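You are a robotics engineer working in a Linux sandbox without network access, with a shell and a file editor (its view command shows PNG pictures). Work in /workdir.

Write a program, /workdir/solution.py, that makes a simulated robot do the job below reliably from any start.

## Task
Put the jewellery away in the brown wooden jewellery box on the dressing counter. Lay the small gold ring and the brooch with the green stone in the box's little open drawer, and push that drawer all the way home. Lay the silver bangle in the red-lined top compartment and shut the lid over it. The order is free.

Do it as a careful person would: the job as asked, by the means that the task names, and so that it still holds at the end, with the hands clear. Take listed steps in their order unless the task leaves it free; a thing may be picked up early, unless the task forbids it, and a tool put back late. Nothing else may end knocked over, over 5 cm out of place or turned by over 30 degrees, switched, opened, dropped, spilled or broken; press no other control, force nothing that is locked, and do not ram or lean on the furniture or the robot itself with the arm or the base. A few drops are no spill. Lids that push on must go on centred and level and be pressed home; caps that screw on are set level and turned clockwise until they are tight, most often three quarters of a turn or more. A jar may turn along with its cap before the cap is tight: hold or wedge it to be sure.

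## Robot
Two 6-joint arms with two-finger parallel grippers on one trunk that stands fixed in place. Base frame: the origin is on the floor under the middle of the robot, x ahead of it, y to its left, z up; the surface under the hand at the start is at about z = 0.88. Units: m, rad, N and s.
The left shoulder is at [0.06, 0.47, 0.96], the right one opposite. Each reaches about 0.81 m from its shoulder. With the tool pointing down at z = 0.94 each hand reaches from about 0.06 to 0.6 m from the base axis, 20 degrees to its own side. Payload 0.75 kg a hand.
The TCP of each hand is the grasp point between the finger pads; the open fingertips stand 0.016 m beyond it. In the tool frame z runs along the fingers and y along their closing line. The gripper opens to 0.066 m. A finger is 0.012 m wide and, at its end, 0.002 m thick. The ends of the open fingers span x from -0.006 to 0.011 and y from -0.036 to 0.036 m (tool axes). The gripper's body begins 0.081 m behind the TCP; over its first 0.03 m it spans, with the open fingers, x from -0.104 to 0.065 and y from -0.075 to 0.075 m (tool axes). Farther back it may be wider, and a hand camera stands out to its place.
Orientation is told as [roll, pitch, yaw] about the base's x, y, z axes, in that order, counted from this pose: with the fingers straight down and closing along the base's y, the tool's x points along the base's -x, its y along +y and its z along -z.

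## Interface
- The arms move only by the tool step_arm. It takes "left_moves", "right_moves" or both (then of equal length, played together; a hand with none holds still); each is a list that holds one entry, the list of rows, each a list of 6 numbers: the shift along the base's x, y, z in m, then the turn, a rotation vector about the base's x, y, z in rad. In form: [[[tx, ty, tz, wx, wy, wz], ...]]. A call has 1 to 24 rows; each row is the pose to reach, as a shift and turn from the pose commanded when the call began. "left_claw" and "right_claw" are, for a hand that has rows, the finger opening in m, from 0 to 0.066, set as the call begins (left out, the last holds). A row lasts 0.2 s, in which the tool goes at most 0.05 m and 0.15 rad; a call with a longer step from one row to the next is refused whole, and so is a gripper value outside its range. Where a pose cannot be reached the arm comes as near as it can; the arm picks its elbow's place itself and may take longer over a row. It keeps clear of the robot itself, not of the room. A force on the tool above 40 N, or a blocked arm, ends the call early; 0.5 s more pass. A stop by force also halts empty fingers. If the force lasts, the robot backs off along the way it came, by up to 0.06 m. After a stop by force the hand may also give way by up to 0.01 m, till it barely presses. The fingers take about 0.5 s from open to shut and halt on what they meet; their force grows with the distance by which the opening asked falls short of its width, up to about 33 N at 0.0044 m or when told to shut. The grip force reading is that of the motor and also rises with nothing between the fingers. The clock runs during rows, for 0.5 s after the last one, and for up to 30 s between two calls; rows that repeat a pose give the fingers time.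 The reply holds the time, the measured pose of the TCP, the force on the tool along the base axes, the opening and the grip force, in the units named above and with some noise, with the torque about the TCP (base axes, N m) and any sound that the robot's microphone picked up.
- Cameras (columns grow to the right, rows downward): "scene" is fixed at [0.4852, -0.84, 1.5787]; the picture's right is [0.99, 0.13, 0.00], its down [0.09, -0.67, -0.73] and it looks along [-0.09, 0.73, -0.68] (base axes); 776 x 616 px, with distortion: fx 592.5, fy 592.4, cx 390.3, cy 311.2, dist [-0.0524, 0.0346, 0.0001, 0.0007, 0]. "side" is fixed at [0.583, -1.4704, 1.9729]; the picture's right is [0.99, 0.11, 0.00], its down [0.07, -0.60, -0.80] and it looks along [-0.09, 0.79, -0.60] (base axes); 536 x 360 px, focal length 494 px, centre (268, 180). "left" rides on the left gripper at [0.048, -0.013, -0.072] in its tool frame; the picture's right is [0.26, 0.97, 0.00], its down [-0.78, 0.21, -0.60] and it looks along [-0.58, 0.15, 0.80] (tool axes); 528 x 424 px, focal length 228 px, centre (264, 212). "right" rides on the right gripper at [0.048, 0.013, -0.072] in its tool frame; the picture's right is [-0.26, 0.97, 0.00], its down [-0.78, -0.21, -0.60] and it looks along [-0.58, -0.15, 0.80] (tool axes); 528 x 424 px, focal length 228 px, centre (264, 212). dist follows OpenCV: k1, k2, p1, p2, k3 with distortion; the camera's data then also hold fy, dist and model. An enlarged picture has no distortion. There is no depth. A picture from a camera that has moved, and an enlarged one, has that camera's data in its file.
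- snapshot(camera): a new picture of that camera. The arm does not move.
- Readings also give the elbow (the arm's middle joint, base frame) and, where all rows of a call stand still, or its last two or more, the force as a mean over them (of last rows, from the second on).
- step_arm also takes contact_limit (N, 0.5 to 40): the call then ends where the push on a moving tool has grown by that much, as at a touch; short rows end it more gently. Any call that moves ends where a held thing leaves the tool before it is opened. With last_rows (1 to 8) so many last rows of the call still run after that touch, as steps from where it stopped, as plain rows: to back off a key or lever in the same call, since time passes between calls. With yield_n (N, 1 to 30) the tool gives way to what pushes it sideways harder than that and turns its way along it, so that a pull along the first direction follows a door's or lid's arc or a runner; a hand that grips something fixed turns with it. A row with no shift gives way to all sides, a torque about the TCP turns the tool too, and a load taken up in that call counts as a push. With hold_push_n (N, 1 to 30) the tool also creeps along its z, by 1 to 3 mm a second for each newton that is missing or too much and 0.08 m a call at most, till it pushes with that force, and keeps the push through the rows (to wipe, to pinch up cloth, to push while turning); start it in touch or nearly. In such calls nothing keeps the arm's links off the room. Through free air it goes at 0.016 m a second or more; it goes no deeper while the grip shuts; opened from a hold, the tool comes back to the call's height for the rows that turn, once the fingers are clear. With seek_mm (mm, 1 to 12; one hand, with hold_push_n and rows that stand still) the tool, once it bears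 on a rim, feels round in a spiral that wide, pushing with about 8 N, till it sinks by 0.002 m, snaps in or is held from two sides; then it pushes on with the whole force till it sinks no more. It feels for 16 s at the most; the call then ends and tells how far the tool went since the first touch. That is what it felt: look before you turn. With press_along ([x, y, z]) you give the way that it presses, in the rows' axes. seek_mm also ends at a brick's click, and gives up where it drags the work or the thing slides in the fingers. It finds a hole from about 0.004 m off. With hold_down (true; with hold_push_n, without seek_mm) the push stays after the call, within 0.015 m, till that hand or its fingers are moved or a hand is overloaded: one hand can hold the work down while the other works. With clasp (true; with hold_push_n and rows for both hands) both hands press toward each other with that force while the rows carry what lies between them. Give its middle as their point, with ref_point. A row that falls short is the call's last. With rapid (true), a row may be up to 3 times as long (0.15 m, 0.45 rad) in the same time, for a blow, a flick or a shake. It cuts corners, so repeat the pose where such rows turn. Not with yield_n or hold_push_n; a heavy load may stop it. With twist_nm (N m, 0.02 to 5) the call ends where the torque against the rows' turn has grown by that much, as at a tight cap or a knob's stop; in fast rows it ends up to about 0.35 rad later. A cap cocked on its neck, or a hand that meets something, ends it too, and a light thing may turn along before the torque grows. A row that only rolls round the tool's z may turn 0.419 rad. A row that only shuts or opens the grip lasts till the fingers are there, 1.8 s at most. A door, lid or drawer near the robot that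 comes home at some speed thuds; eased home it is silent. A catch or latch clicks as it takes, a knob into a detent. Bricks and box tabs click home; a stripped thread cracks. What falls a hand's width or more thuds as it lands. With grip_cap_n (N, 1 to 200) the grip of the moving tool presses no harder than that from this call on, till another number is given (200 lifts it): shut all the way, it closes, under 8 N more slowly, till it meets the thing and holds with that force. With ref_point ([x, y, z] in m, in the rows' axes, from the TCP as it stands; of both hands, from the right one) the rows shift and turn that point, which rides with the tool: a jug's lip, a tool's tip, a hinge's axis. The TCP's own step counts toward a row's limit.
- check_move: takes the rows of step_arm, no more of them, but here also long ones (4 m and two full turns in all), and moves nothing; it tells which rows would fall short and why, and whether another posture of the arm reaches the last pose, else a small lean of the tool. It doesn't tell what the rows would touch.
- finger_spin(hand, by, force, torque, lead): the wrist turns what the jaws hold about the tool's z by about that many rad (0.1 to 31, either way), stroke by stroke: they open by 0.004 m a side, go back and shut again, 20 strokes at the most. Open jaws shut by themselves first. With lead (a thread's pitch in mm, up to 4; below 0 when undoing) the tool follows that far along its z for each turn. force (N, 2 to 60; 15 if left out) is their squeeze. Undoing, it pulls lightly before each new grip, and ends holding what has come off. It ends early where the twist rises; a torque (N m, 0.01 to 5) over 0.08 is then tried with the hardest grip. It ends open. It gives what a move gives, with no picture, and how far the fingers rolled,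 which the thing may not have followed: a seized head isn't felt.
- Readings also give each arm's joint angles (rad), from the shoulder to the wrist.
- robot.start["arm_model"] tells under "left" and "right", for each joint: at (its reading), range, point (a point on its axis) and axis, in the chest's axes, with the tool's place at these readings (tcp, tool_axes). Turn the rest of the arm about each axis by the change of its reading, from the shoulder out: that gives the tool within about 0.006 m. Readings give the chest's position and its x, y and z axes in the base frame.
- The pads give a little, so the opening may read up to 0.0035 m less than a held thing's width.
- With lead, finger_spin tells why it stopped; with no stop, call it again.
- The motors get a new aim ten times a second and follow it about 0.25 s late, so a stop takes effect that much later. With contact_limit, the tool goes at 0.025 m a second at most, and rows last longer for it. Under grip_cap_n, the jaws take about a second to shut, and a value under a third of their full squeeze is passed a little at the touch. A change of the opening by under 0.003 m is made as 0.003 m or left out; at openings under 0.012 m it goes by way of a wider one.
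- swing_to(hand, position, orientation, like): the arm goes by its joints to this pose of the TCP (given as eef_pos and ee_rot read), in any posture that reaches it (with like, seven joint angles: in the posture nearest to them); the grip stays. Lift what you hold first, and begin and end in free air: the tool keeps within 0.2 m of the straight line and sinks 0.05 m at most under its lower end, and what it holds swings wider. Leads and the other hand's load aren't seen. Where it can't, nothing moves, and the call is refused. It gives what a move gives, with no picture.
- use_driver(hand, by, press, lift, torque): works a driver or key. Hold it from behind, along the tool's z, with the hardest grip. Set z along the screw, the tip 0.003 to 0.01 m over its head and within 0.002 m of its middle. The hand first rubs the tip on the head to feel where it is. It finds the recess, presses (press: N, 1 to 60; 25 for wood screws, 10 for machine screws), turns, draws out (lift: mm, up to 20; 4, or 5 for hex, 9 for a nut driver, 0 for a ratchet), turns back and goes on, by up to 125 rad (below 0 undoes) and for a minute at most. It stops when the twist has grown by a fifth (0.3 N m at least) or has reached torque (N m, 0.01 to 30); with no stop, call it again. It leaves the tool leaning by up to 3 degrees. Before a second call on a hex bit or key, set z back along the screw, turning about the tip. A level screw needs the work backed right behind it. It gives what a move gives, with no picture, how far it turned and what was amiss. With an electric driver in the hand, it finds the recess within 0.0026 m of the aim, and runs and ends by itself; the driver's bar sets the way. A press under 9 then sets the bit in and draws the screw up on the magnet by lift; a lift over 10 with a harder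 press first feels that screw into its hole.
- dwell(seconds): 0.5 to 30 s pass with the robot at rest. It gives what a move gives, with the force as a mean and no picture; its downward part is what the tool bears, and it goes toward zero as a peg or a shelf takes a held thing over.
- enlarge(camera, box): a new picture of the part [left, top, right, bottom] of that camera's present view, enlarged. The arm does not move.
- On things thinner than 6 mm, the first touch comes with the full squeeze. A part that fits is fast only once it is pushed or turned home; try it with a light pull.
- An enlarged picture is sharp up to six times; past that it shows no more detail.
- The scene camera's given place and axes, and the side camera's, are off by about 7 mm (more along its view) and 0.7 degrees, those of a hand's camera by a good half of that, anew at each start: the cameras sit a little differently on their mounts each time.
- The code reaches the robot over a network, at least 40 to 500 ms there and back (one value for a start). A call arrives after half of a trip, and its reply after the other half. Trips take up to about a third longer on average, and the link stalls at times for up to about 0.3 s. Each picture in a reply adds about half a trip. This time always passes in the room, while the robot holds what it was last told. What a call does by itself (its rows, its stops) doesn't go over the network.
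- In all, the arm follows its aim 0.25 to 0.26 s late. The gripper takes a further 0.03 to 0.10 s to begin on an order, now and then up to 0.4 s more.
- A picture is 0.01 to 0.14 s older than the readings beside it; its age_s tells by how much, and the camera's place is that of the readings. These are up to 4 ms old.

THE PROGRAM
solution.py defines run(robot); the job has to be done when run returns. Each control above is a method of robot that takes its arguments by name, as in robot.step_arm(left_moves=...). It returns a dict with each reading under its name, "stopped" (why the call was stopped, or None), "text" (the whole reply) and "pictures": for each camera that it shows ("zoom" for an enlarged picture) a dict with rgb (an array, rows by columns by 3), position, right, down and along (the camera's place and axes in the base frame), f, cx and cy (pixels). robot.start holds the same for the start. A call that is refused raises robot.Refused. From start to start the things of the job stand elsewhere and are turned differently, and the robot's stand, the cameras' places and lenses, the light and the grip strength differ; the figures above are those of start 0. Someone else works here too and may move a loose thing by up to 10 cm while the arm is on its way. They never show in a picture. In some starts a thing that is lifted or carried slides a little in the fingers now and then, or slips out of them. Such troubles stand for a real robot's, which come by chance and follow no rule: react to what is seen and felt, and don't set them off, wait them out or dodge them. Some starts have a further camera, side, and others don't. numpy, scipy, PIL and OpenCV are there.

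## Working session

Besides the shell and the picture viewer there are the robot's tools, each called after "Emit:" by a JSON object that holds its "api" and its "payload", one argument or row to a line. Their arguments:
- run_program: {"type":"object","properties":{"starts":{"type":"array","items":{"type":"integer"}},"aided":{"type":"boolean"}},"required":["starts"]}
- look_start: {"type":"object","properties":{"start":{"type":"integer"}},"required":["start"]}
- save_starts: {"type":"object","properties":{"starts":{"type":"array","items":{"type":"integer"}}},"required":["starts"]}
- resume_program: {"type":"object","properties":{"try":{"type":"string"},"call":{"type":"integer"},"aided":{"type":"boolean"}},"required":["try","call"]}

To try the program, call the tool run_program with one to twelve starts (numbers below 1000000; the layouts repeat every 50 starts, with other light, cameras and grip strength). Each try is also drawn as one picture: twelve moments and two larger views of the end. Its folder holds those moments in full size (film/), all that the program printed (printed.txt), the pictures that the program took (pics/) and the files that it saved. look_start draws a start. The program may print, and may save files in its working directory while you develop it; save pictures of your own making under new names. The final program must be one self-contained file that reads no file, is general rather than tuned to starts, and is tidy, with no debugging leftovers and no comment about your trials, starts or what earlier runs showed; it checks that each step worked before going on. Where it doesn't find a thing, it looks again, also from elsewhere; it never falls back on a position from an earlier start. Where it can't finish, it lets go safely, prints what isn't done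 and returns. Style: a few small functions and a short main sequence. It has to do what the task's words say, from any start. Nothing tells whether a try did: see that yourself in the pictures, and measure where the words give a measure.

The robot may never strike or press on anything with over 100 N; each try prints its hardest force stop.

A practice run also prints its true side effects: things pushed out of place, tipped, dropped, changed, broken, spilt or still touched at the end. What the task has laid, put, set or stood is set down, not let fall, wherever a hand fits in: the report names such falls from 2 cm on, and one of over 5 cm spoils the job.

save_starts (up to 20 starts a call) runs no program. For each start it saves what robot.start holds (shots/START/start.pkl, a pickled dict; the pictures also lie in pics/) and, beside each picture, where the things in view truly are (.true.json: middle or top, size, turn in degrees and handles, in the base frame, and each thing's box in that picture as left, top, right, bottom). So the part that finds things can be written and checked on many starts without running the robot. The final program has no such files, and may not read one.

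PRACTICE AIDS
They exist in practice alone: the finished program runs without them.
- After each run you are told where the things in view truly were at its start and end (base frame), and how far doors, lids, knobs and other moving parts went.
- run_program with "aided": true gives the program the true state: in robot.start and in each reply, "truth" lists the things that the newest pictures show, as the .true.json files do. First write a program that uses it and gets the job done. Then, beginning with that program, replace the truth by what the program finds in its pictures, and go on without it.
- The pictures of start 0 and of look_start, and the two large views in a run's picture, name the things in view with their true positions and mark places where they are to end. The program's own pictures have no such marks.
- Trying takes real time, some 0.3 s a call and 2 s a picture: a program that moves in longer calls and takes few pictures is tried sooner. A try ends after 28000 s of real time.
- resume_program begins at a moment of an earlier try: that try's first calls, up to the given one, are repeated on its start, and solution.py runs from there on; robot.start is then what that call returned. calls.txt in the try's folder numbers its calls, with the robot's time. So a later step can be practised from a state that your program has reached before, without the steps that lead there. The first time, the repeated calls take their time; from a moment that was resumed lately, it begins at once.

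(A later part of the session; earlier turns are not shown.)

Emit:
{"api": "run_program", "payload": {
  "starts": [1834,1885,1936,1987,2038,2089,2118,2158,2201,2270,2315,2379],
  "aided": true
}}

```text
start 1834: the program ran to its end; ended at 441 s after 243 calls; force stops 0; side effects: none; picture: runs/035_start1834/film.png
truly, at the start (base frame, m): ring middle [0.525, -0.395, 0.887], turned 180.0 degrees; jewel box drawer top [0.33, 0.104, 0.891], turned -86.0 degrees; brooch middle [0.502, -0.357, 0.887], turned -160.0 degrees; jewellery box drawer middle [0.33, 0.104, 0.895], slid to 0.06 (shut 0.0, open 0.06); bangle middle [0.51, -0.46, 0.888], turned 180.0 degrees; jewel box top [0.394, 0.108, 0.919], turned -86.0 degrees; jewellery box lid middle [0.442, 0.111, 1.0], turned to 85.0 degrees (shut 0.0, open 85.0); jewellery box middle [0.394, 0.108, 0.914], turned -86.0 degrees; gel brush middle [0.472, -0.18, 0.888], turned -178.0 degrees; wax pot middle [0.515, 0.03, 0.908], turned -90.0 degrees; nail tip card middle [0.518, -0.14, 0.885], turned -90.0 degrees; face cloth middle [0.515, 0.22, 0.886], its own corners [[0.562, 0.321, 0.883], [0.56, 0.319, 0.889], [0.553, 0.123, 0.889], [0.558, 0.122, 0.883]], 54% lying open; wax warmer dial middle [0.572, 0.03, 0.91], turned to 0.0 degrees (shut 0.0, open 120.0); nail gel pot middle [0.54, -0.235, 0.891], turned 180.0 degrees; facial steamer switch middle [0.576, 0.216, 0.915], slid to 0.0 (shut 0.0, open 0.012); wax warmer lid middle [0.662, 0.03, 1.004], turned to -0.0 degrees (shut 0.0, open 105.0)
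truly, at the end (base frame, m): ring middle [0.403, 0.148, 0.894], turned -146.0 degrees; jewel box drawer top [0.391, 0.107, 0.891], turned -87.0 degrees; brooch middle [0.38, 0.079, 0.894], turned -99.0 degrees; jewellery box drawer middle [0.391, 0.107, 0.895], slid to 0.0 (shut 0.0, open 0.06); bangle middle [0.398, 0.084, 0.923], turned -107.0 degrees; jewel box top [0.395, 0.107, 0.919], turned -87.0 degrees; jewellery box lid middle [0.392, 0.107, 0.953], turned to -0.0 degrees (shut 0.0, open 85.0); rinse bowl middle [0.518, -0.645, 0.91], turned 180.0 degrees; hair dryer filter grille middle [0.51, 0.762, 0.924], turned to -0.0 degrees (shut 0.0, open 110.0); heated roller middle [0.52, 0.46, 0.91], turned 180.0 degrees; toothpaste pump pump middle [0.515, -0.827, 1.027], slid to -0.0 (shut 0.0, open 0.012)
truly, parts that move: jewellery box drawer slides from 0 (shut) to 60 (open) mm: 60 at the start, -0 to 60 on the way, 0 at the end; jewellery box lid turns from 0 (shut) to 85 (open) degrees: 85 at the start, -0 to 85 on the way, -0 at the end; wax warmer dial turns from 0 (shut) to 120 (open) degrees: 0 at the start, 0 to 0 on the way, 0 at the end; facial steamer switch slides from 0 (shut) to 12 (open) mm: 0 at the start, 0 to 0 on the way, 0 at the end; wax warmer lid turns from 0 (shut) to 105 (open) degrees: -0 at the start, -0 to -0 on the way, -0 at the end; hair dryer filter grille turns from 0 (shut) to 110 (open) degrees: -0 at the start, -0 to -0 on the way, -0 at the end; toothpaste pump pump slides from 0 (shut) to 12 (open) mm: -0 at the start, -0 to -0 on the way, -0 at the end; ultrasonic start button slides from 0 (shut) to 3 (open) mm: -0 at the start, -0 to -0 on the way, -0 at the end
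The jewellery is put away.

start 1885: the program ran to its end; ended at 316 s after 184 calls; force stops 0; side effects: none; picture: runs/035_start1885/film.png
truly, at the start (base frame, m): ring middle [0.525, -0.345, 0.887], turned 180.0 degrees; jewel box drawer top [0.385, 0.033, 0.891], turned 21.0 degrees; brooch middle [0.502, -0.307, 0.887], turned -160.0 degrees; jewellery box drawer middle [0.385, 0.033, 0.895], slid to 0.06 (shut 0.0, open 0.06); bangle middle [0.51, -0.41, 0.888], turned 180.0 degrees; jewel box top [0.362, 0.093, 0.919], turned 21.0 degrees; jewellery box lid middle [0.345, 0.137, 1.0], turned to 85.0 degrees (shut 0.0, open 85.0); jewellery box middle [0.362, 0.093, 0.914], turned 21.0 degrees; gel brush middle [0.472, -0.13, 0.888], turned -178.0 degrees; wax pot middle [0.515, 0.08, 0.908], turned -90.0 degrees; nail gel pot middle [0.54, -0.185, 0.891], turned 180.0 degrees; nail tip card middle [0.518, -0.09, 0.885], turned -90.0 degrees; wax warmer dial middle [0.572, 0.08, 0.91], turned to 0.0 degrees (shut 0.0, open 120.0); nail lamp button middle [0.64, -0.17, 0.969], slid to -0.0 (shut 0.0, open 0.003); trinket dish middle [0.51, -0.365, 0.887], turned -90.0 degrees; face cloth middle [0.515, 0.27, 0.886], its own corners [[0.562, 0.371, 0.883], [0.56, 0.369, 0.889], [0.553, 0.173, 0.889], [0.558, 0.172, 0.883]], 54% lying open
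truly, at the end (base frame, m): ring middle [0.385, 0.09, 0.894], turned -100.0 degrees; jewel box drawer top [0.364, 0.089, 0.891], turned 21.0 degrees; brooch middle [0.344, 0.066, 0.894], turned -113.0 degrees; jewellery box drawer middle [0.364, 0.088, 0.895], slid to 0.0002 (shut 0.0, open 0.06); bangle middle [0.339, 0.086, 0.923], turned -28.0 degrees; jewel box top [0.362, 0.093, 0.919], turned 21.0 degrees; jewellery box lid middle [0.363, 0.09, 0.953], turned to -0.0 degrees (shut 0.0, open 85.0); toothpaste pump pump middle [0.515, -0.777, 1.027], slid to -0.0 (shut 0.0, open 0.012); rinse bowl middle [0.518, -0.595, 0.91], turned 180.0 degrees; heated roller middle [0.52, 0.51, 0.91], turned 180.0 degrees; toothpaste pump middle [0.52, -0.78, 0.943], turned -120.0 degrees
truly, parts that move: jewellery box drawer slides from 0 (shut) to 60 (open) mm: 60 at the start, 0.2 to 60 on the way, 0.2 at the end; jewellery box lid turns from 0 (shut) to 85 (open) degrees: 85 at the start, -0 to 85 on the way, -0 at the end; wax warmer dial turns from 0 (shut) to 120 (open) degrees: 0 at the start, 0 to 0 on the way, 0 at the end; nail lamp button slides from 0 (shut) to 3 (open) mm: -0 at the start, -0 to -0 on the way, -0 at the end; toothpaste pump pump slides from 0 (shut) to 12 (open) mm: -0 at the start, -0 to -0 on the way, -0 at the end; wax warmer lid turns from 0 (shut) to 105 (open) degrees: -0 at the start, -0 to -0 on the way, -0 at the end; ultrasonic start button slides from 0 (shut) to 3 (open) mm: -0 at the start, -0 to -0 on the way, -0 at the end; ultrasonic cleaner lid turns from 0 (shut) to 105 (open) degrees: -0 at the start, -0 to -0 on the way, -0 at the end
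The jewellery is put away.

start 1936: the program ran to its end; ended at 447 s after 289 calls; force stops 0; side effects: none; picture: runs/035_start1936/film.png
truly, at the start (base frame, m): ring middle [0.525, -0.345, 0.887], turned 180.0 degrees; jewel box drawer top [0.364, 0.135, 0.891], turned 112.0 degrees; brooch middle [0.502, -0.307, 0.887], turned -160.0 degrees; jewellery box drawer middle [0.365, 0.135, 0.895], slid to 0.06 (shut 0.0, open 0.06); bangle middle [0.51, -0.41, 0.888], turned 180.0 degrees; jewel box top [0.305, 0.111, 0.919], turned 112.0 degrees; jewellery box lid middle [0.261, 0.093, 1.0], turned to 85.0 degrees (shut 0.0, open 85.0); jewellery box middle [0.305, 0.111, 0.914], turned 112.0 degrees; gel brush middle [0.472, -0.13, 0.888], turned -178.0 degrees; wax pot middle [0.515, 0.08, 0.908], turned -90.0 degrees; nail tip card middle [0.518, -0.09, 0.885], turned -90.0 degrees; nail gel pot middle [0.54, -0.185, 0.891], turned 180.0 degrees; wax warmer dial middle [0.572, 0.08, 0.91], turned to 0.0 degrees (shut 0.0, open 120.0); face cloth middle [0.515, 0.27, 0.886], its own corners [[0.562, 0.371, 0.883], [0.56, 0.369, 0.889], [0.553, 0.173, 0.889], [0.558, 0.172, 0.883]], 54% lying open; nail lamp button middle [0.64, -0.17, 0.969], slid to -0.0 (shut 0.0, open 0.003); facial steamer switch middle [0.576, 0.266, 0.915], slid to 0.0 (shut 0.0, open 0.012)
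truly, at the end (base frame, m): ring middle [0.315, 0.136, 0.894], turned 141.0 degrees; jewel box drawer top [0.309, 0.113, 0.891], turned 112.0 degrees; brooch middle [0.324, 0.088, 0.894], turned 154.0 degrees; jewellery box drawer middle [0.309, 0.113, 0.895], slid to 0.0 (shut 0.0, open 0.06); bangle middle [0.311, 0.09, 0.923], turned 178.0 degrees; jewel box top [0.305, 0.111, 0.919], turned 112.0 degrees; jewellery box lid middle [0.308, 0.112, 0.953], turned to -0.0 degrees (shut 0.0, open 85.0); rinse bowl middle [0.518, -0.595, 0.91], turned 180.0 degrees; toothpaste pump pump middle [0.515, -0.777, 1.027], slid to -0.0 (shut 0.0, open 0.012); heated roller middle [0.52, 0.51, 0.91], turned 180.0 degrees; toothpaste pump middle [0.52, -0.78, 0.943], turned -120.0 degrees
truly, parts that move: jewellery box drawer slides from 0 (shut) to 60 (open) mm: 60 at the start, -0 to 60 on the way, 0 at the end; jewellery box lid turns from 0 (shut) to 85 (open) degrees: 85 at the start, -0 to 85 on the way, -0 at the end; wax warmer dial turns from 0 (shut) to 120 (open) degrees: 0 at the start, 0 to 0 on the way, 0 at the end; nail lamp button slides from 0 (shut) to 3 (open) mm: -0 at the start, -0 to -0 on the way, -0 at the end; facial steamer switch slides from 0 (shut) to 12 (open) mm: 0 at the start, 0 to 0 on the way, 0 at the end; toothpaste pump pump slides from 0 (shut) to 12 (open) mm: -0 at the start, -0 to -0 on the way, -0 at the end; ultrasonic cleaner lid turns from 0 (shut) to 105 (open) degrees: -0 at the start, -0 to -0 on the way, -0 at the end; ultrasonic start button slides from 0 (shut) to 3 (open) mm: -0 at the start, -0 to -0 on the way, -0 at the end
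The jewellery is put away.

start 1987: the program ran to its end; ended at 358 s after 230 calls; force stops 0; side effects: none; picture: runs/035_start1987/film.png
truly, at the start (base frame, m): ring middle [0.575, -0.295, 0.887], turned 180.0 degrees; jewel box drawer top [0.276, 0.129, 0.892], turned -53.0 degrees; brooch middle [0.552, -0.257, 0.887], turned -160.0 degrees; jewellery box drawer middle [0.275, 0.129, 0.895], slid to 0.06 (shut 0.0, open 0.06); bangle middle [0.56, -0.36, 0.888], turned -180.0 degrees; jewel box top [0.327, 0.168, 0.919], turned -53.0 degrees; jewellery box lid middle [0.365, 0.197, 1.0], turned to 85.0 degrees (shut 0.0, open 85.0); jewellery box middle [0.327, 0.168, 0.914], turned -53.0 degrees; gel brush middle [0.522, -0.08, 0.888], turned -178.0 degrees; wax pot middle [0.565, 0.13, 0.908], turned -90.0 degrees; nail tip card middle [0.568, -0.04, 0.885], turned -90.0 degrees; nail gel pot middle [0.59, -0.135, 0.891], turned 180.0 degrees; wax warmer dial middle [0.622, 0.13, 0.91], turned to 0.0 degrees (shut 0.0, open 120.0); face cloth middle [0.564, 0.32, 0.886], its own corners [[0.611, 0.421, 0.883], [0.61, 0.42, 0.889], [0.602, 0.223, 0.889], [0.608, 0.222, 0.883]], 54% lying open
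truly, at the end (base frame, m): ring middle [0.331, 0.146, 0.894], turned -155.0 degrees; brooch middle [0.302, 0.182, 0.894], turned -116.0 degrees; jewellery box drawer middle [0.323, 0.165, 0.895], slid to 0.0 (shut 0.0, open 0.06); bangle middle [0.345, 0.148, 0.923], turned -131.0 degrees; jewel box top [0.327, 0.168, 0.919], turned -53.0 degrees; jewellery box lid middle [0.325, 0.166, 0.953], turned to -0.0 degrees (shut 0.0, open 85.0); toothpaste pump pump middle [0.565, -0.727, 1.027], slid to -0.0 (shut 0.0, open 0.012)
truly, parts that move: jewellery box drawer slides from 0 (shut) to 60 (open) mm: 60 at the start, -0 to 60 on the way, 0 at the end; jewellery box lid turns from 0 (shut) to 85 (open) degrees: 85 at the start, -0 to 85 on the way, -0 at the end; wax warmer dial turns from 0 (shut) to 120 (open) degrees: 0 at the start, 0 to 0 on the way, 0 at the end; toothpaste pump pump slides from 0 (shut) to 12 (open) mm: -0 at the start, -0 to -0 on the way, -0 at the end; ultrasonic start button slides from 0 (shut) to 3 (open) mm: -0 at the start, -0 to -0 on the way, -0 at the end; ultrasonic cleaner lid turns from 0 (shut) to 105 (open) degrees: -0 at the start, -0 to -0 on the way, -0 at the end; nail lamp button slides from 0 (shut) to 3 (open) mm: -0 at the start, -0 to -0 on the way, -0 at the end; water flosser dial turns from 0 (shut) to 120 (open) degrees: 0 at the start, 0 to 0 on the way, 0 at the end
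The jewellery is put away.

start 2038: the program ran to its end; ended at 473 s after 285 calls; force stops 0; side effects: none; picture: runs/035_start2038/film.png
truly, at the start (base frame, m): ring middle [0.575, -0.395, 0.887], turned 180.0 degrees; jewel box drawer top [0.34, 0.071, 0.891], turned -169.0 degrees; brooch middle [0.552, -0.357, 0.887], turned -160.0 degrees; jewellery box drawer middle [0.34, 0.071, 0.895], slid to 0.06 (shut 0.0, open 0.06); bangle middle [0.56, -0.46, 0.888], turned 180.0 degrees; jewel box top [0.352, 0.008, 0.919], turned -169.0 degrees; jewellery box lid middle [0.361, -0.039, 1.0], turned to 85.0 degrees (shut 0.0, open 85.0); jewellery box middle [0.352, 0.008, 0.914], turned -169.0 degrees; gel brush middle [0.522, -0.18, 0.888], turned -178.0 degrees; heated roller middle [0.57, 0.46, 0.91], turned 180.0 degrees; nail tip card middle [0.568, -0.14, 0.885], turned -90.0 degrees; nail gel pot middle [0.59, -0.235, 0.891], turned 180.0 degrees; heated roller set switch middle [0.624, 0.451, 0.9], slid to -0.0 (shut 0.0, open 0.012); straightener arm middle [0.635, 0.59, 0.926], turned to -0.0 degrees (shut 0.0, open 8.0); heated roller middle [0.673, 0.467, 0.95], turned 180.0 degrees; heated roller middle [0.673, 0.415, 0.95], turned 180.0 degrees
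truly, at the end (base frame, m): ring middle [0.32, 0.013, 0.894], turned -142.0 degrees; brooch middle [0.374, 0.035, 0.894], turned -174.0 degrees; jewellery box drawer middle [0.351, 0.012, 0.895], slid to 0.0 (shut 0.0, open 0.06); bangle middle [0.379, 0.01, 0.923], turned -118.0 degrees; jewel box top [0.352, 0.008, 0.919], turned -169.0 degrees; jewellery box lid middle [0.352, 0.011, 0.953], turned to -0.0 degrees (shut 0.0, open 85.0)
truly, parts that move: jewellery box drawer slides from 0 (shut) to 60 (open) mm: 60 at the start, -0 to 60 on the way, 0 at the end; jewellery box lid turns from 0 (shut) to 85 (open) degrees: 85 at the start, -0 to 85 on the way, -0 at the end; heated roller set switch slides from 0 (shut) to 12 (open) mm: -0 at the start, -0 to -0 on the way, -0 at the end; straightener arm turns from 0 (shut) to 8 (open) degrees: -0 at the start, -0 to -0 on the way, -0 at the end; heated roller set lid turns from 0 (shut) to 95 (open) degrees: -0 at the start, -0 to -0 on the way, -0 at the end; wax warmer dial turns from 0 (shut) to 120 (open) degrees: 0 at the start, 0 to 0 on the way, 0 at the end; wax warmer lid turns from 0 (shut) to 105 (open) degrees: -0 at the start, -0 to -0 on the way, -0 at the end; facial steamer switch slides from 0 (shut) to 12 (open) mm: 0 at the start, 0 to 0 on the way, 0 at the end
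The jewellery is put away.

start 2089: the program ran to its end; ended at 317 s after 199 calls; force stops 0; side effects: none; picture: runs/035_start2089/film.png
truly, at the start (base frame, m): ring middle [0.525, -0.345, 0.887], turned 180.0 degrees; jewel box drawer top [0.325, 0.027, 0.891], turned 29.0 degrees; brooch middle [0.502, -0.307, 0.887], turned -160.0 degrees; jewellery box drawer middle [0.325, 0.027, 0.895], slid to 0.06 (shut 0.0, open 0.06); bangle middle [0.51, -0.41, 0.888], turned -180.0 degrees; jewel box top [0.294, 0.083, 0.919], turned 29.0 degrees; jewellery box lid middle [0.271, 0.125, 1.0], turned to 85.0 degrees (shut 0.0, open 85.0); jewellery box middle [0.294, 0.083, 0.914], turned 29.0 degrees; gel brush middle [0.472, -0.13, 0.888], turned -178.0 degrees; wax pot middle [0.515, 0.08, 0.908], turned -90.0 degrees; nail gel pot middle [0.54, -0.185, 0.891], turned 180.0 degrees; nail tip card middle [0.518, -0.09, 0.885], turned -90.0 degrees; trinket dish middle [0.51, -0.365, 0.887], turned -90.0 degrees; wax warmer dial middle [0.572, 0.08, 0.91], turned to 0.0 degrees (shut 0.0, open 120.0); nail lamp button middle [0.64, -0.17, 0.969], slid to -0.0 (shut 0.0, open 0.003); face cloth middle [0.514, 0.27, 0.886], its own corners [[0.561, 0.371, 0.883], [0.56, 0.37, 0.889], [0.552, 0.173, 0.889], [0.558, 0.172, 0.883]], 54% lying open
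truly, at the end (base frame, m): ring middle [0.317, 0.08, 0.894], turned -40.0 degrees; jewel box drawer top [0.296, 0.079, 0.891], turned 29.0 degrees; brooch middle [0.28, 0.051, 0.894], turned -101.0 degrees; jewellery box drawer middle [0.296, 0.079, 0.895], slid to 0.0 (shut 0.0, open 0.06); bangle middle [0.292, 0.084, 0.923], turned -92.0 degrees; jewel box top [0.294, 0.083, 0.919], turned 29.0 degrees; jewellery box lid middle [0.296, 0.08, 0.953], turned to -0.0 degrees (shut 0.0, open 85.0); toothpaste pump pump middle [0.515, -0.777, 1.027], slid to -0.0 (shut 0.0, open 0.012); rinse bowl middle [0.518, -0.595, 0.91], turned -180.0 degrees; heated roller middle [0.52, 0.51, 0.91], turned -180.0 degrees; toothpaste pump middle [0.52, -0.78, 0.943], turned -120.0 degrees; night guard middle [0.532, -0.705, 0.885], turned -100.0 degrees
truly, parts that move: jewellery box drawer slides from 0 (shut) to 60 (open) mm: 60 at the start, -0 to 60 on the way, 0 at the end; jewellery box lid turns from 0 (shut) to 85 (open) degrees: 85 at the start, -0 to 85 on the way, -0 at the end; wax warmer dial turns from 0 (shut) to 120 (open) degrees: 0 at the start, 0 to 0 on the way, 0 at the end; nail lamp button slides from 0 (shut) to 3 (open) mm: -0 at the start, -0 to -0 on the way, -0 at the end; wax warmer lid turns from 0 (shut) to 105 (open) degrees: -0 at the start, -0 to -0 on the way, -0 at the end; facial steamer switch slides from 0 (shut) to 12 (open) mm: 0 at the start, 0 to 0 on the way, 0 at the end; ultrasonic start button slides from 0 (shut) to 3 (open) mm: -0 at the start, -0 to -0 on the way, -0 at the end; ultrasonic cleaner lid turns from 0 (shut) to 105 (open) degrees: -0 at the start, -0 to -0 on the way, -0 at the end
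Trouble: the ring is not where it was.
The jewellery is put away.

start 2118: the program ran to its end; ended at 502 s after 286 calls; force stops 0; side effects: none; picture: runs/035_start2118/film.png
truly, at the start (base frame, m): ring middle [0.575, -0.195, 0.887], turned 180.0 degrees; jewel box drawer top [0.248, 0.173, 0.891], turned -95.0 degrees; brooch middle [0.552, -0.157, 0.887], turned -160.0 degrees; jewellery box drawer middle [0.248, 0.173, 0.895], slid to 0.06 (shut 0.0, open 0.06); bangle middle [0.56, -0.26, 0.888], turned -180.0 degrees; jewel box top [0.312, 0.167, 0.919], turned -95.0 degrees; jewellery box lid middle [0.36, 0.163, 1.0], turned to 85.0 degrees (shut 0.0, open 85.0); jewellery box middle [0.312, 0.167, 0.914], turned -95.0 degrees; gel brush middle [0.522, 0.02, 0.888], turned -178.0 degrees; wax pot middle [0.565, 0.23, 0.908], turned -90.0 degrees; trinket dish middle [0.56, -0.215, 0.887], turned -90.0 degrees; nail tip card middle [0.568, 0.06, 0.885], turned -90.0 degrees; nail gel pot middle [0.59, -0.035, 0.891], turned 180.0 degrees; wax warmer dial middle [0.622, 0.23, 0.91], turned to 0.0 degrees (shut 0.0, open 120.0)
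truly, at the end (base frame, m): ring middle [0.293, 0.15, 0.894], turned -150.0 degrees; brooch middle [0.3, 0.196, 0.894], turned -111.0 degrees; jewellery box drawer middle [0.308, 0.167, 0.895], slid to 0.0 (shut 0.0, open 0.06); bangle middle [0.311, 0.143, 0.923], turned -160.0 degrees; jewel box top [0.313, 0.167, 0.919], turned -96.0 degrees; jewellery box lid middle [0.31, 0.167, 0.953], turned to -0.0 degrees (shut 0.0, open 85.0); toothpaste pump pump middle [0.565, -0.627, 1.027], slid to -0.0 (shut 0.0, open 0.012)
truly, parts that move: jewellery box drawer slides from 0 (shut) to 60 (open) mm: 60 at the start, 0 to 60 on the way, 0 at the end; jewellery box lid turns from 0 (shut) to 85 (open) degrees: 85 at the start, -0 to 85 on the way, -0 at the end; wax warmer dial turns from 0 (shut) to 120 (open) degrees: 0 at the start, 0 to 0 on the way, 0 at the end; toothpaste pump pump slides from 0 (shut) to 12 (open) mm: -0 at the start, -0 to -0 on the way, -0 at the end; ultrasonic start button slides from 0 (shut) to 3 (open) mm: -0 at the start, -0 to -0 on the way, -0 at the end; ultrasonic cleaner lid turns from 0 (shut) to 105 (open) degrees: -0 at the start, -0 to -0 on the way, -0 at the end; nail lamp button slides from 0 (shut) to 3 (open) mm: -0 at the start, -0 to -0 on the way, -0 at the end; water flosser dial turns from 0 (shut) to 120 (open) degrees: 0 at the start, 0 to 0 on the way, 0 at the end
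The jewellery is put away.

start 2158: the program ran to its end; ended at 298 s after 184 calls; force stops 0; side effects: none; picture: runs/035_start2158/film.png
truly, at the start (base frame, m): ring middle [0.525, -0.345, 0.887], turned 180.0 degrees; jewel box drawer top [0.229, 0.055, 0.891], turned -100.0 degrees; brooch middle [0.502, -0.307, 0.887], turned -160.0 degrees; jewellery box drawer middle [0.228, 0.056, 0.895], slid to 0.06 (shut 0.0, open 0.06); bangle middle [0.51, -0.41, 0.888], turned 180.0 degrees; jewel box top [0.292, 0.044, 0.919], turned -100.0 degrees; jewellery box lid middle [0.339, 0.035, 1.0], turned to 85.0 degrees (shut 0.0, open 85.0); heated roller middle [0.52, 0.51, 0.91], turned 180.0 degrees; gel brush middle [0.472, -0.13, 0.888], turned -178.0 degrees; jewellery box middle [0.292, 0.044, 0.914], turned -100.0 degrees; nail gel pot middle [0.54, -0.185, 0.891], turned 180.0 degrees; heated roller set switch middle [0.574, 0.501, 0.9], slid to -0.0 (shut 0.0, open 0.012); nail tip card middle [0.518, -0.09, 0.885], turned -90.0 degrees; trinket dish middle [0.51, -0.365, 0.887], turned -90.0 degrees; heated roller middle [0.623, 0.465, 0.95], turned 180.0 degrees; heated roller middle [0.623, 0.517, 0.95], turned 180.0 degrees
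truly, at the end (base frame, m): ring middle [0.285, 0.069, 0.894], turned -158.0 degrees; jewel box drawer top [0.288, 0.045, 0.891], turned -100.0 degrees; brooch middle [0.274, 0.019, 0.894], turned 132.0 degrees; jewellery box drawer middle [0.288, 0.045, 0.895], slid to 0.0 (shut 0.0, open 0.06); bangle middle [0.29, 0.018, 0.923], turned -153.0 degrees; jewel box top [0.292, 0.044, 0.919], turned -100.0 degrees; jewellery box lid middle [0.289, 0.045, 0.953], turned to -0.0 degrees (shut 0.0, open 85.0); toothpaste pump pump middle [0.515, -0.777, 1.027], slid to -0.0 (shut 0.0, open 0.012); rinse bowl middle [0.518, -0.595, 0.91], turned 180.0 degrees; heated roller middle [0.52, 0.51, 0.91], turned 180.0 degrees; toothpaste pump middle [0.52, -0.78, 0.943], turned -120.0 degrees; night guard middle [0.532, -0.706, 0.885], turned -100.0 degrees
truly, parts that move: jewellery box drawer slides from 0 (shut) to 60 (open) mm: 60 at the start, -0 to 60 on the way, 0 at the end; jewellery box lid turns from 0 (shut) to 85 (open) degrees: 85 at the start, -0 to 85 on the way, -0 at the end; heated roller set switch slides from 0 (shut) to 12 (open) mm: -0 at the start, -0 to -0 on the way, -0 at the end; heated roller set lid turns from 0 (shut) to 95 (open) degrees: -0 at the start, -0 to -0 on the way, -0 at the end; straightener arm turns from 0 (shut) to 8 (open) degrees: -0 at the start, -0 to -0 on the way, -0 at the end; toothpaste pump pump slides from 0 (shut) to 12 (open) mm: -0 at the start, -0 to -0 on the way, -0 at the end; wax warmer dial turns from 0 (shut) to 120 (open) degrees: 0 at the start, 0 to 0 on the way, 0 at the end; ultrasonic start button slides from 0 (shut) to 3 (open) mm: -0 at the start, -0 to -0 on the way, -0 at the end
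The jewellery is put away.

start 2201: the program ran to its end; ended at 436 s after 283 calls; force stops 0; side effects: none; picture: runs/035_start2201/film.png
truly, at the start (base frame, m): ring middle [0.575, -0.195, 0.887], turned 180.0 degrees; jewel box drawer top [0.298, 0.21, 0.891], turned -107.0 degrees; brooch middle [0.552, -0.157, 0.887], turned -160.0 degrees; jewellery box drawer middle [0.297, 0.21, 0.895], slid to 0.06 (shut 0.0, open 0.06); bangle middle [0.56, -0.26, 0.888], turned -180.0 degrees; jewel box top [0.359, 0.191, 0.919], turned -107.0 degrees; jewellery box lid middle [0.405, 0.177, 1.0], turned to 85.0 degrees (shut 0.0, open 85.0); jewellery box middle [0.359, 0.191, 0.914], turned -107.0 degrees; wax pot middle [0.565, 0.23, 0.908], turned -90.0 degrees; gel brush middle [0.522, 0.02, 0.888], turned -178.0 degrees; nail tip card middle [0.568, 0.06, 0.885], turned -90.0 degrees; wax warmer dial middle [0.622, 0.23, 0.91], turned to 0.0 degrees (shut 0.0, open 120.0); trinket dish middle [0.56, -0.215, 0.887], turned -90.0 degrees; nail gel pot middle [0.59, -0.035, 0.891], turned 180.0 degrees; face cloth middle [0.564, 0.42, 0.886], its own corners [[0.611, 0.521, 0.883], [0.61, 0.52, 0.889], [0.602, 0.323, 0.889], [0.608, 0.322, 0.883]], 54% lying open; wax warmer lid middle [0.712, 0.23, 1.004], turned to -0.0 degrees (shut 0.0, open 105.0)
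truly, at the end (base frame, m): ring middle [0.351, 0.214, 0.894], turned -151.0 degrees; jewel box drawer top [0.355, 0.192, 0.891], turned -107.0 degrees; brooch middle [0.335, 0.168, 0.894], turned -87.0 degrees; jewellery box drawer middle [0.355, 0.192, 0.895], slid to 0.0 (shut 0.0, open 0.06); bangle middle [0.352, 0.165, 0.923], turned -167.0 degrees; jewel box top [0.359, 0.191, 0.919], turned -107.0 degrees; jewellery box lid middle [0.356, 0.192, 0.953], turned to -0.0 degrees (shut 0.0, open 85.0); toothpaste pump pump middle [0.565, -0.627, 1.027], slid to -0.0 (shut 0.0, open 0.012); toothpaste pump middle [0.57, -0.63, 0.943], turned -120.0 degrees
truly, parts that move: jewellery box drawer slides from 0 (shut) to 60 (open) mm: 60 at the start, -0 to 60 on the way, 0 at the end; jewellery box lid turns from 0 (shut) to 85 (open) degrees: 85 at the start, -0 to 85 on the way, -0 at the end; wax warmer dial turns from 0 (shut) to 120 (open) degrees: 0 at the start, 0 to 0 on the way, 0 at the end; wax warmer lid turns from 0 (shut) to 105 (open) degrees: -0 at the start, -0 to -0 on the way, -0 at the end; toothpaste pump pump slides from 0 (shut) to 12 (open) mm: -0 at the start, -0 to -0 on the way, -0 at the end; nail lamp button slides from 0 (shut) to 3 (open) mm: -0 at the start, -0 to -0 on the way, -0 at the end; ultrasonic start button slides from 0 (shut) to 3 (open) mm: -0 at the start, -0 to -0 on the way, -0 at the end; ultrasonic cleaner lid turns from 0 (shut) to 105 (open) degrees: -0 at the start, -0 to -0 on the way, -0 at the end
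Trouble: the brooch is not where it was.
The jewellery is put away.

start 2270: the program ran to its end; ended at 480 s after 275 calls; force stops 0; side effects: none; picture: runs/035_start2270/film.png
truly, at the start (base frame, m): ring middle [0.675, -0.195, 0.887], turned 180.0 degrees; jewel box drawer top [0.352, 0.169, 0.891], turned -69.0 degrees; brooch middle [0.652, -0.157, 0.887], turned -160.0 degrees; jewellery box drawer middle [0.352, 0.169, 0.895], slid to 0.06 (shut 0.0, open 0.06); bangle middle [0.66, -0.26, 0.888], turned -180.0 degrees; jewel box top [0.412, 0.192, 0.919], turned -69.0 degrees; jewellery box lid middle [0.457, 0.209, 1.0], turned to 85.0 degrees (shut 0.0, open 85.0); jewellery box middle [0.412, 0.192, 0.914], turned -69.0 degrees; toothpaste pump pump middle [0.665, -0.627, 1.027], slid to -0.0 (shut 0.0, open 0.012); rinse bowl middle [0.668, -0.445, 0.91], turned -180.0 degrees
truly, at the end (base frame, m): ring middle [0.393, 0.197, 0.894], turned -131.0 degrees; jewel box drawer top [0.409, 0.19, 0.891], turned -69.0 degrees; brooch middle [0.407, 0.152, 0.894], turned -87.0 degrees; jewellery box drawer middle [0.408, 0.19, 0.895], slid to 0.0 (shut 0.0, open 0.06); bangle middle [0.417, 0.193, 0.923], turned -93.0 degrees; jewel box top [0.412, 0.192, 0.919], turned -69.0 degrees; jewellery box lid middle [0.409, 0.191, 0.953], turned to -0.0 degrees (shut 0.0, open 85.0)
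truly, parts that move: jewellery box drawer slides from 0 (shut) to 60 (open) mm: 60 at the start, -0 to 60 on the way, 0 at the end; jewellery box lid turns from 0 (shut) to 85 (open) degrees: 85 at the start, -0 to 85 on the way, -0 at the end; toothpaste pump pump slides from 0 (shut) to 12 (open) mm: -0 at the start, -0 to -0 on the way, -0 at the end; wax warmer dial turns from 0 (shut) to 120 (open) degrees: 0 at the start, 0 to 0 on the way, 0 at the end; ultrasonic start button slides from 0 (shut) to 3 (open) mm: -0 at the start, -0 to -0 on the way, -0 at the end; ultrasonic cleaner lid turns from 0 (shut) to 105 (open) degrees: -0 at the start, -0 to -0 on the way, -0 at the end; nail lamp button slides from 0 (shut) to 3 (open) mm: -0 at the start, -0 to -0 on the way, -0 at the end; water flosser dial turns from 0 (shut) to 120 (open) degrees: 0 at the start, 0 to 0 on the way, 0 at the end
The jewellery is put away.

start 2315: the program ran to its end; ended at 493 s after 294 calls; force stops 0; side effects: none; picture: runs/035_start2315/film.png
truly, at the start (base frame, m): ring middle [0.525, -0.295, 0.887], turned 180.0 degrees; jewel box drawer top [0.289, 0.097, 0.891], turned -180.0 degrees; brooch middle [0.502, -0.257, 0.887], turned -160.0 degrees; jewellery box drawer middle [0.289, 0.097, 0.895], slid to 0.06 (shut 0.0, open 0.06); bangle middle [0.51, -0.36, 0.888], turned 180.0 degrees; jewel box top [0.289, 0.033, 0.919], turned -180.0 degrees; jewellery box lid middle [0.289, -0.015, 1.0], turned to 85.0 degrees (shut 0.0, open 85.0); jewellery box middle [0.289, 0.033, 0.914], turned -180.0 degrees; gel brush middle [0.472, -0.08, 0.888], turned -178.0 degrees; wax pot middle [0.515, 0.13, 0.908], turned -90.0 degrees; nail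 gel pot middle [0.54, -0.135, 0.891], turned 180.0 degrees; trinket dish middle [0.51, -0.315, 0.887], turned -90.0 degrees; nail tip card middle [0.518, -0.04, 0.885], turned -90.0 degrees; wax warmer dial middle [0.572, 0.13, 0.91], turned to 0.0 degrees (shut 0.0, open 120.0); nail lamp button middle [0.64, -0.12, 0.969], slid to -0.0 (shut 0.0, open 0.003); ultrasonic start button middle [0.583, -0.335, 0.918], slid to -0.0 (shut 0.0, open 0.003)
truly, at the end (base frame, m): ring middle [0.27, 0.049, 0.894], turned -86.0 degrees; brooch middle [0.318, 0.054, 0.894], turned -67.0 degrees; jewellery box drawer middle [0.289, 0.038, 0.895], slid to 0.0 (shut 0.0, open 0.06); bangle middle [0.258, 0.031, 0.923], turned -141.0 degrees; jewel box top [0.289, 0.033, 0.919], turned -180.0 degrees; jewellery box lid middle [0.289, 0.036, 0.953], turned to -0.0 degrees (shut 0.0, open 85.0); toothpaste pump pump middle [0.515, -0.727, 1.027], slid to -0.0 (shut 0.0, open 0.012); heated roller middle [0.52, 0.56, 0.91], turned 180.0 degrees; rinse bowl middle [0.518, -0.545, 0.91], turned 180.0 degrees; toothpaste pump middle [0.52, -0.73, 0.943], turned -120.0 degrees
truly, parts that move: jewellery box drawer slides from 0 (shut) to 60 (open) mm: 60 at the start, -0 to 60 on the way, 0 at the end; jewellery box lid turns from 0 (shut) to 85 (open) degrees: 85 at the start, -0 to 85 on the way, -0 at the end; wax warmer dial turns from 0 (shut) to 120 (open) degrees: 0 at the start, 0 to 0 on the way, 0 at the end; nail lamp button slides from 0 (shut) to 3 (open) mm: -0 at the start, -0 to -0 on the way, -0 at the end; ultrasonic start button slides from 0 (shut) to 3 (open) mm: -0 at the start, -0 to -0 on the way, -0 at the end; toothpaste pump pump slides from 0 (shut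) to 12 (open) mm: -0 at the start, -0 to -0 on the way, -0 at the end; wax warmer lid turns from 0 (shut) to 105 (open) degrees: -0 at the start, -0 to -0 on the way, -0 at the end; ultrasonic cleaner lid turns from 0 (shut) to 105 (open) degrees: -0 at the start, -0 to -0 on the way, -0 at the end
Trouble: the ring is not where it was.
The jewellery is put away.

start 2379: the program ran to its end; ended at 430 s after 273 calls; force stops 0; side effects: none; picture: runs/035_start2379/film.png
truly, at the start (base frame, m): ring middle [0.525, -0.145, 0.887], turned 180.0 degrees; jewel box drawer top [0.274, 0.176, 0.891], turned -128.0 degrees; brooch middle [0.502, -0.107, 0.887], turned -160.0 degrees; jewellery box drawer middle [0.273, 0.176, 0.895], slid to 0.06 (shut 0.0, open 0.06); bangle middle [0.51, -0.21, 0.888], turned -180.0 degrees; jewel box top [0.324, 0.136, 0.919], turned -128.0 degrees; jewellery box lid middle [0.362, 0.106, 1.0], turned to 85.0 degrees (shut 0.0, open 85.0); jewellery box middle [0.324, 0.136, 0.914], turned -128.0 degrees; toothpaste pump pump middle [0.515, -0.577, 1.027], slid to -0.0 (shut 0.0, open 0.012); toothpaste pump middle [0.52, -0.58, 0.943], turned -120.0 degrees; rinse bowl middle [0.518, -0.395, 0.91], turned -180.0 degrees; gel brush middle [0.472, 0.07, 0.888], turned -178.0 degrees; wax pot middle [0.515, 0.28, 0.908], turned -90.0 degrees; nail tip card middle [0.518, 0.11, 0.885], turned -90.0 degrees; night guard middle [0.532, -0.505, 0.885], turned -100.0 degrees; wax warmer dial middle [0.572, 0.28, 0.91], turned to 0.0 degrees (shut 0.0, open 120.0)
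truly, at the end (base frame, m): ring middle [0.283, 0.116, 0.894], turned -155.0 degrees; jewel box drawer top [0.321, 0.138, 0.891], turned -128.0 degrees; brooch middle [0.328, 0.168, 0.894], turned -137.0 degrees; jewellery box drawer middle [0.32, 0.139, 0.895], slid to 0.0 (shut 0.0, open 0.06); bangle middle [0.31, 0.115, 0.923], turned -158.0 degrees; jewel box top [0.324, 0.136, 0.919], turned -128.0 degrees; jewellery box lid middle [0.322, 0.138, 0.953], turned to -0.0 degrees (shut 0.0, open 85.0); toothpaste pump pump middle [0.515, -0.577, 1.027], slid to -0.0 (shut 0.0, open 0.012); toothpaste pump middle [0.52, -0.58, 0.943], turned -120.0 degrees; face cloth middle [0.514, 0.47, 0.886], its own corners [[0.561, 0.571, 0.883], [0.56, 0.57, 0.889], [0.552, 0.373, 0.889], [0.558, 0.372, 0.883]], 54% lying open; night guard middle [0.532, -0.505, 0.885], turned -100.0 degrees
truly, parts that move: jewellery box drawer slides from 0 (shut) to 60 (open) mm: 60 at the start, -0 to 60 on the way, 0 at the end; jewellery box lid turns from 0 (shut) to 85 (open) degrees: 85 at the start, -0 to 85 on the way, -0 at the end; toothpaste pump pump slides from 0 (shut) to 12 (open) mm: -0 at the start, -0 to -0 on the way, -0 at the end; wax warmer dial turns from 0 (shut) to 120 (open) degrees: 0 at the start, 0 to 0 on the way, 0 at the end; wax warmer lid turns from 0 (shut) to 105 (open) degrees: -0 at the start, -0 to -0 on the way, -0 at the end; nail lamp button slides from 0 (shut) to 3 (open) mm: -0 at the start, -0 to -0 on the way, -0 at the end; ultrasonic start button slides from 0 (shut) to 3 (open) mm: -0 at the start, -0 to -0 on the way, -0 at the end; ultrasonic cleaner lid turns from 0 (shut) to 105 (open) degrees: -0 at the start, -0 to -0 on the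 way, -0 at the end
The jewellery is put away.
```

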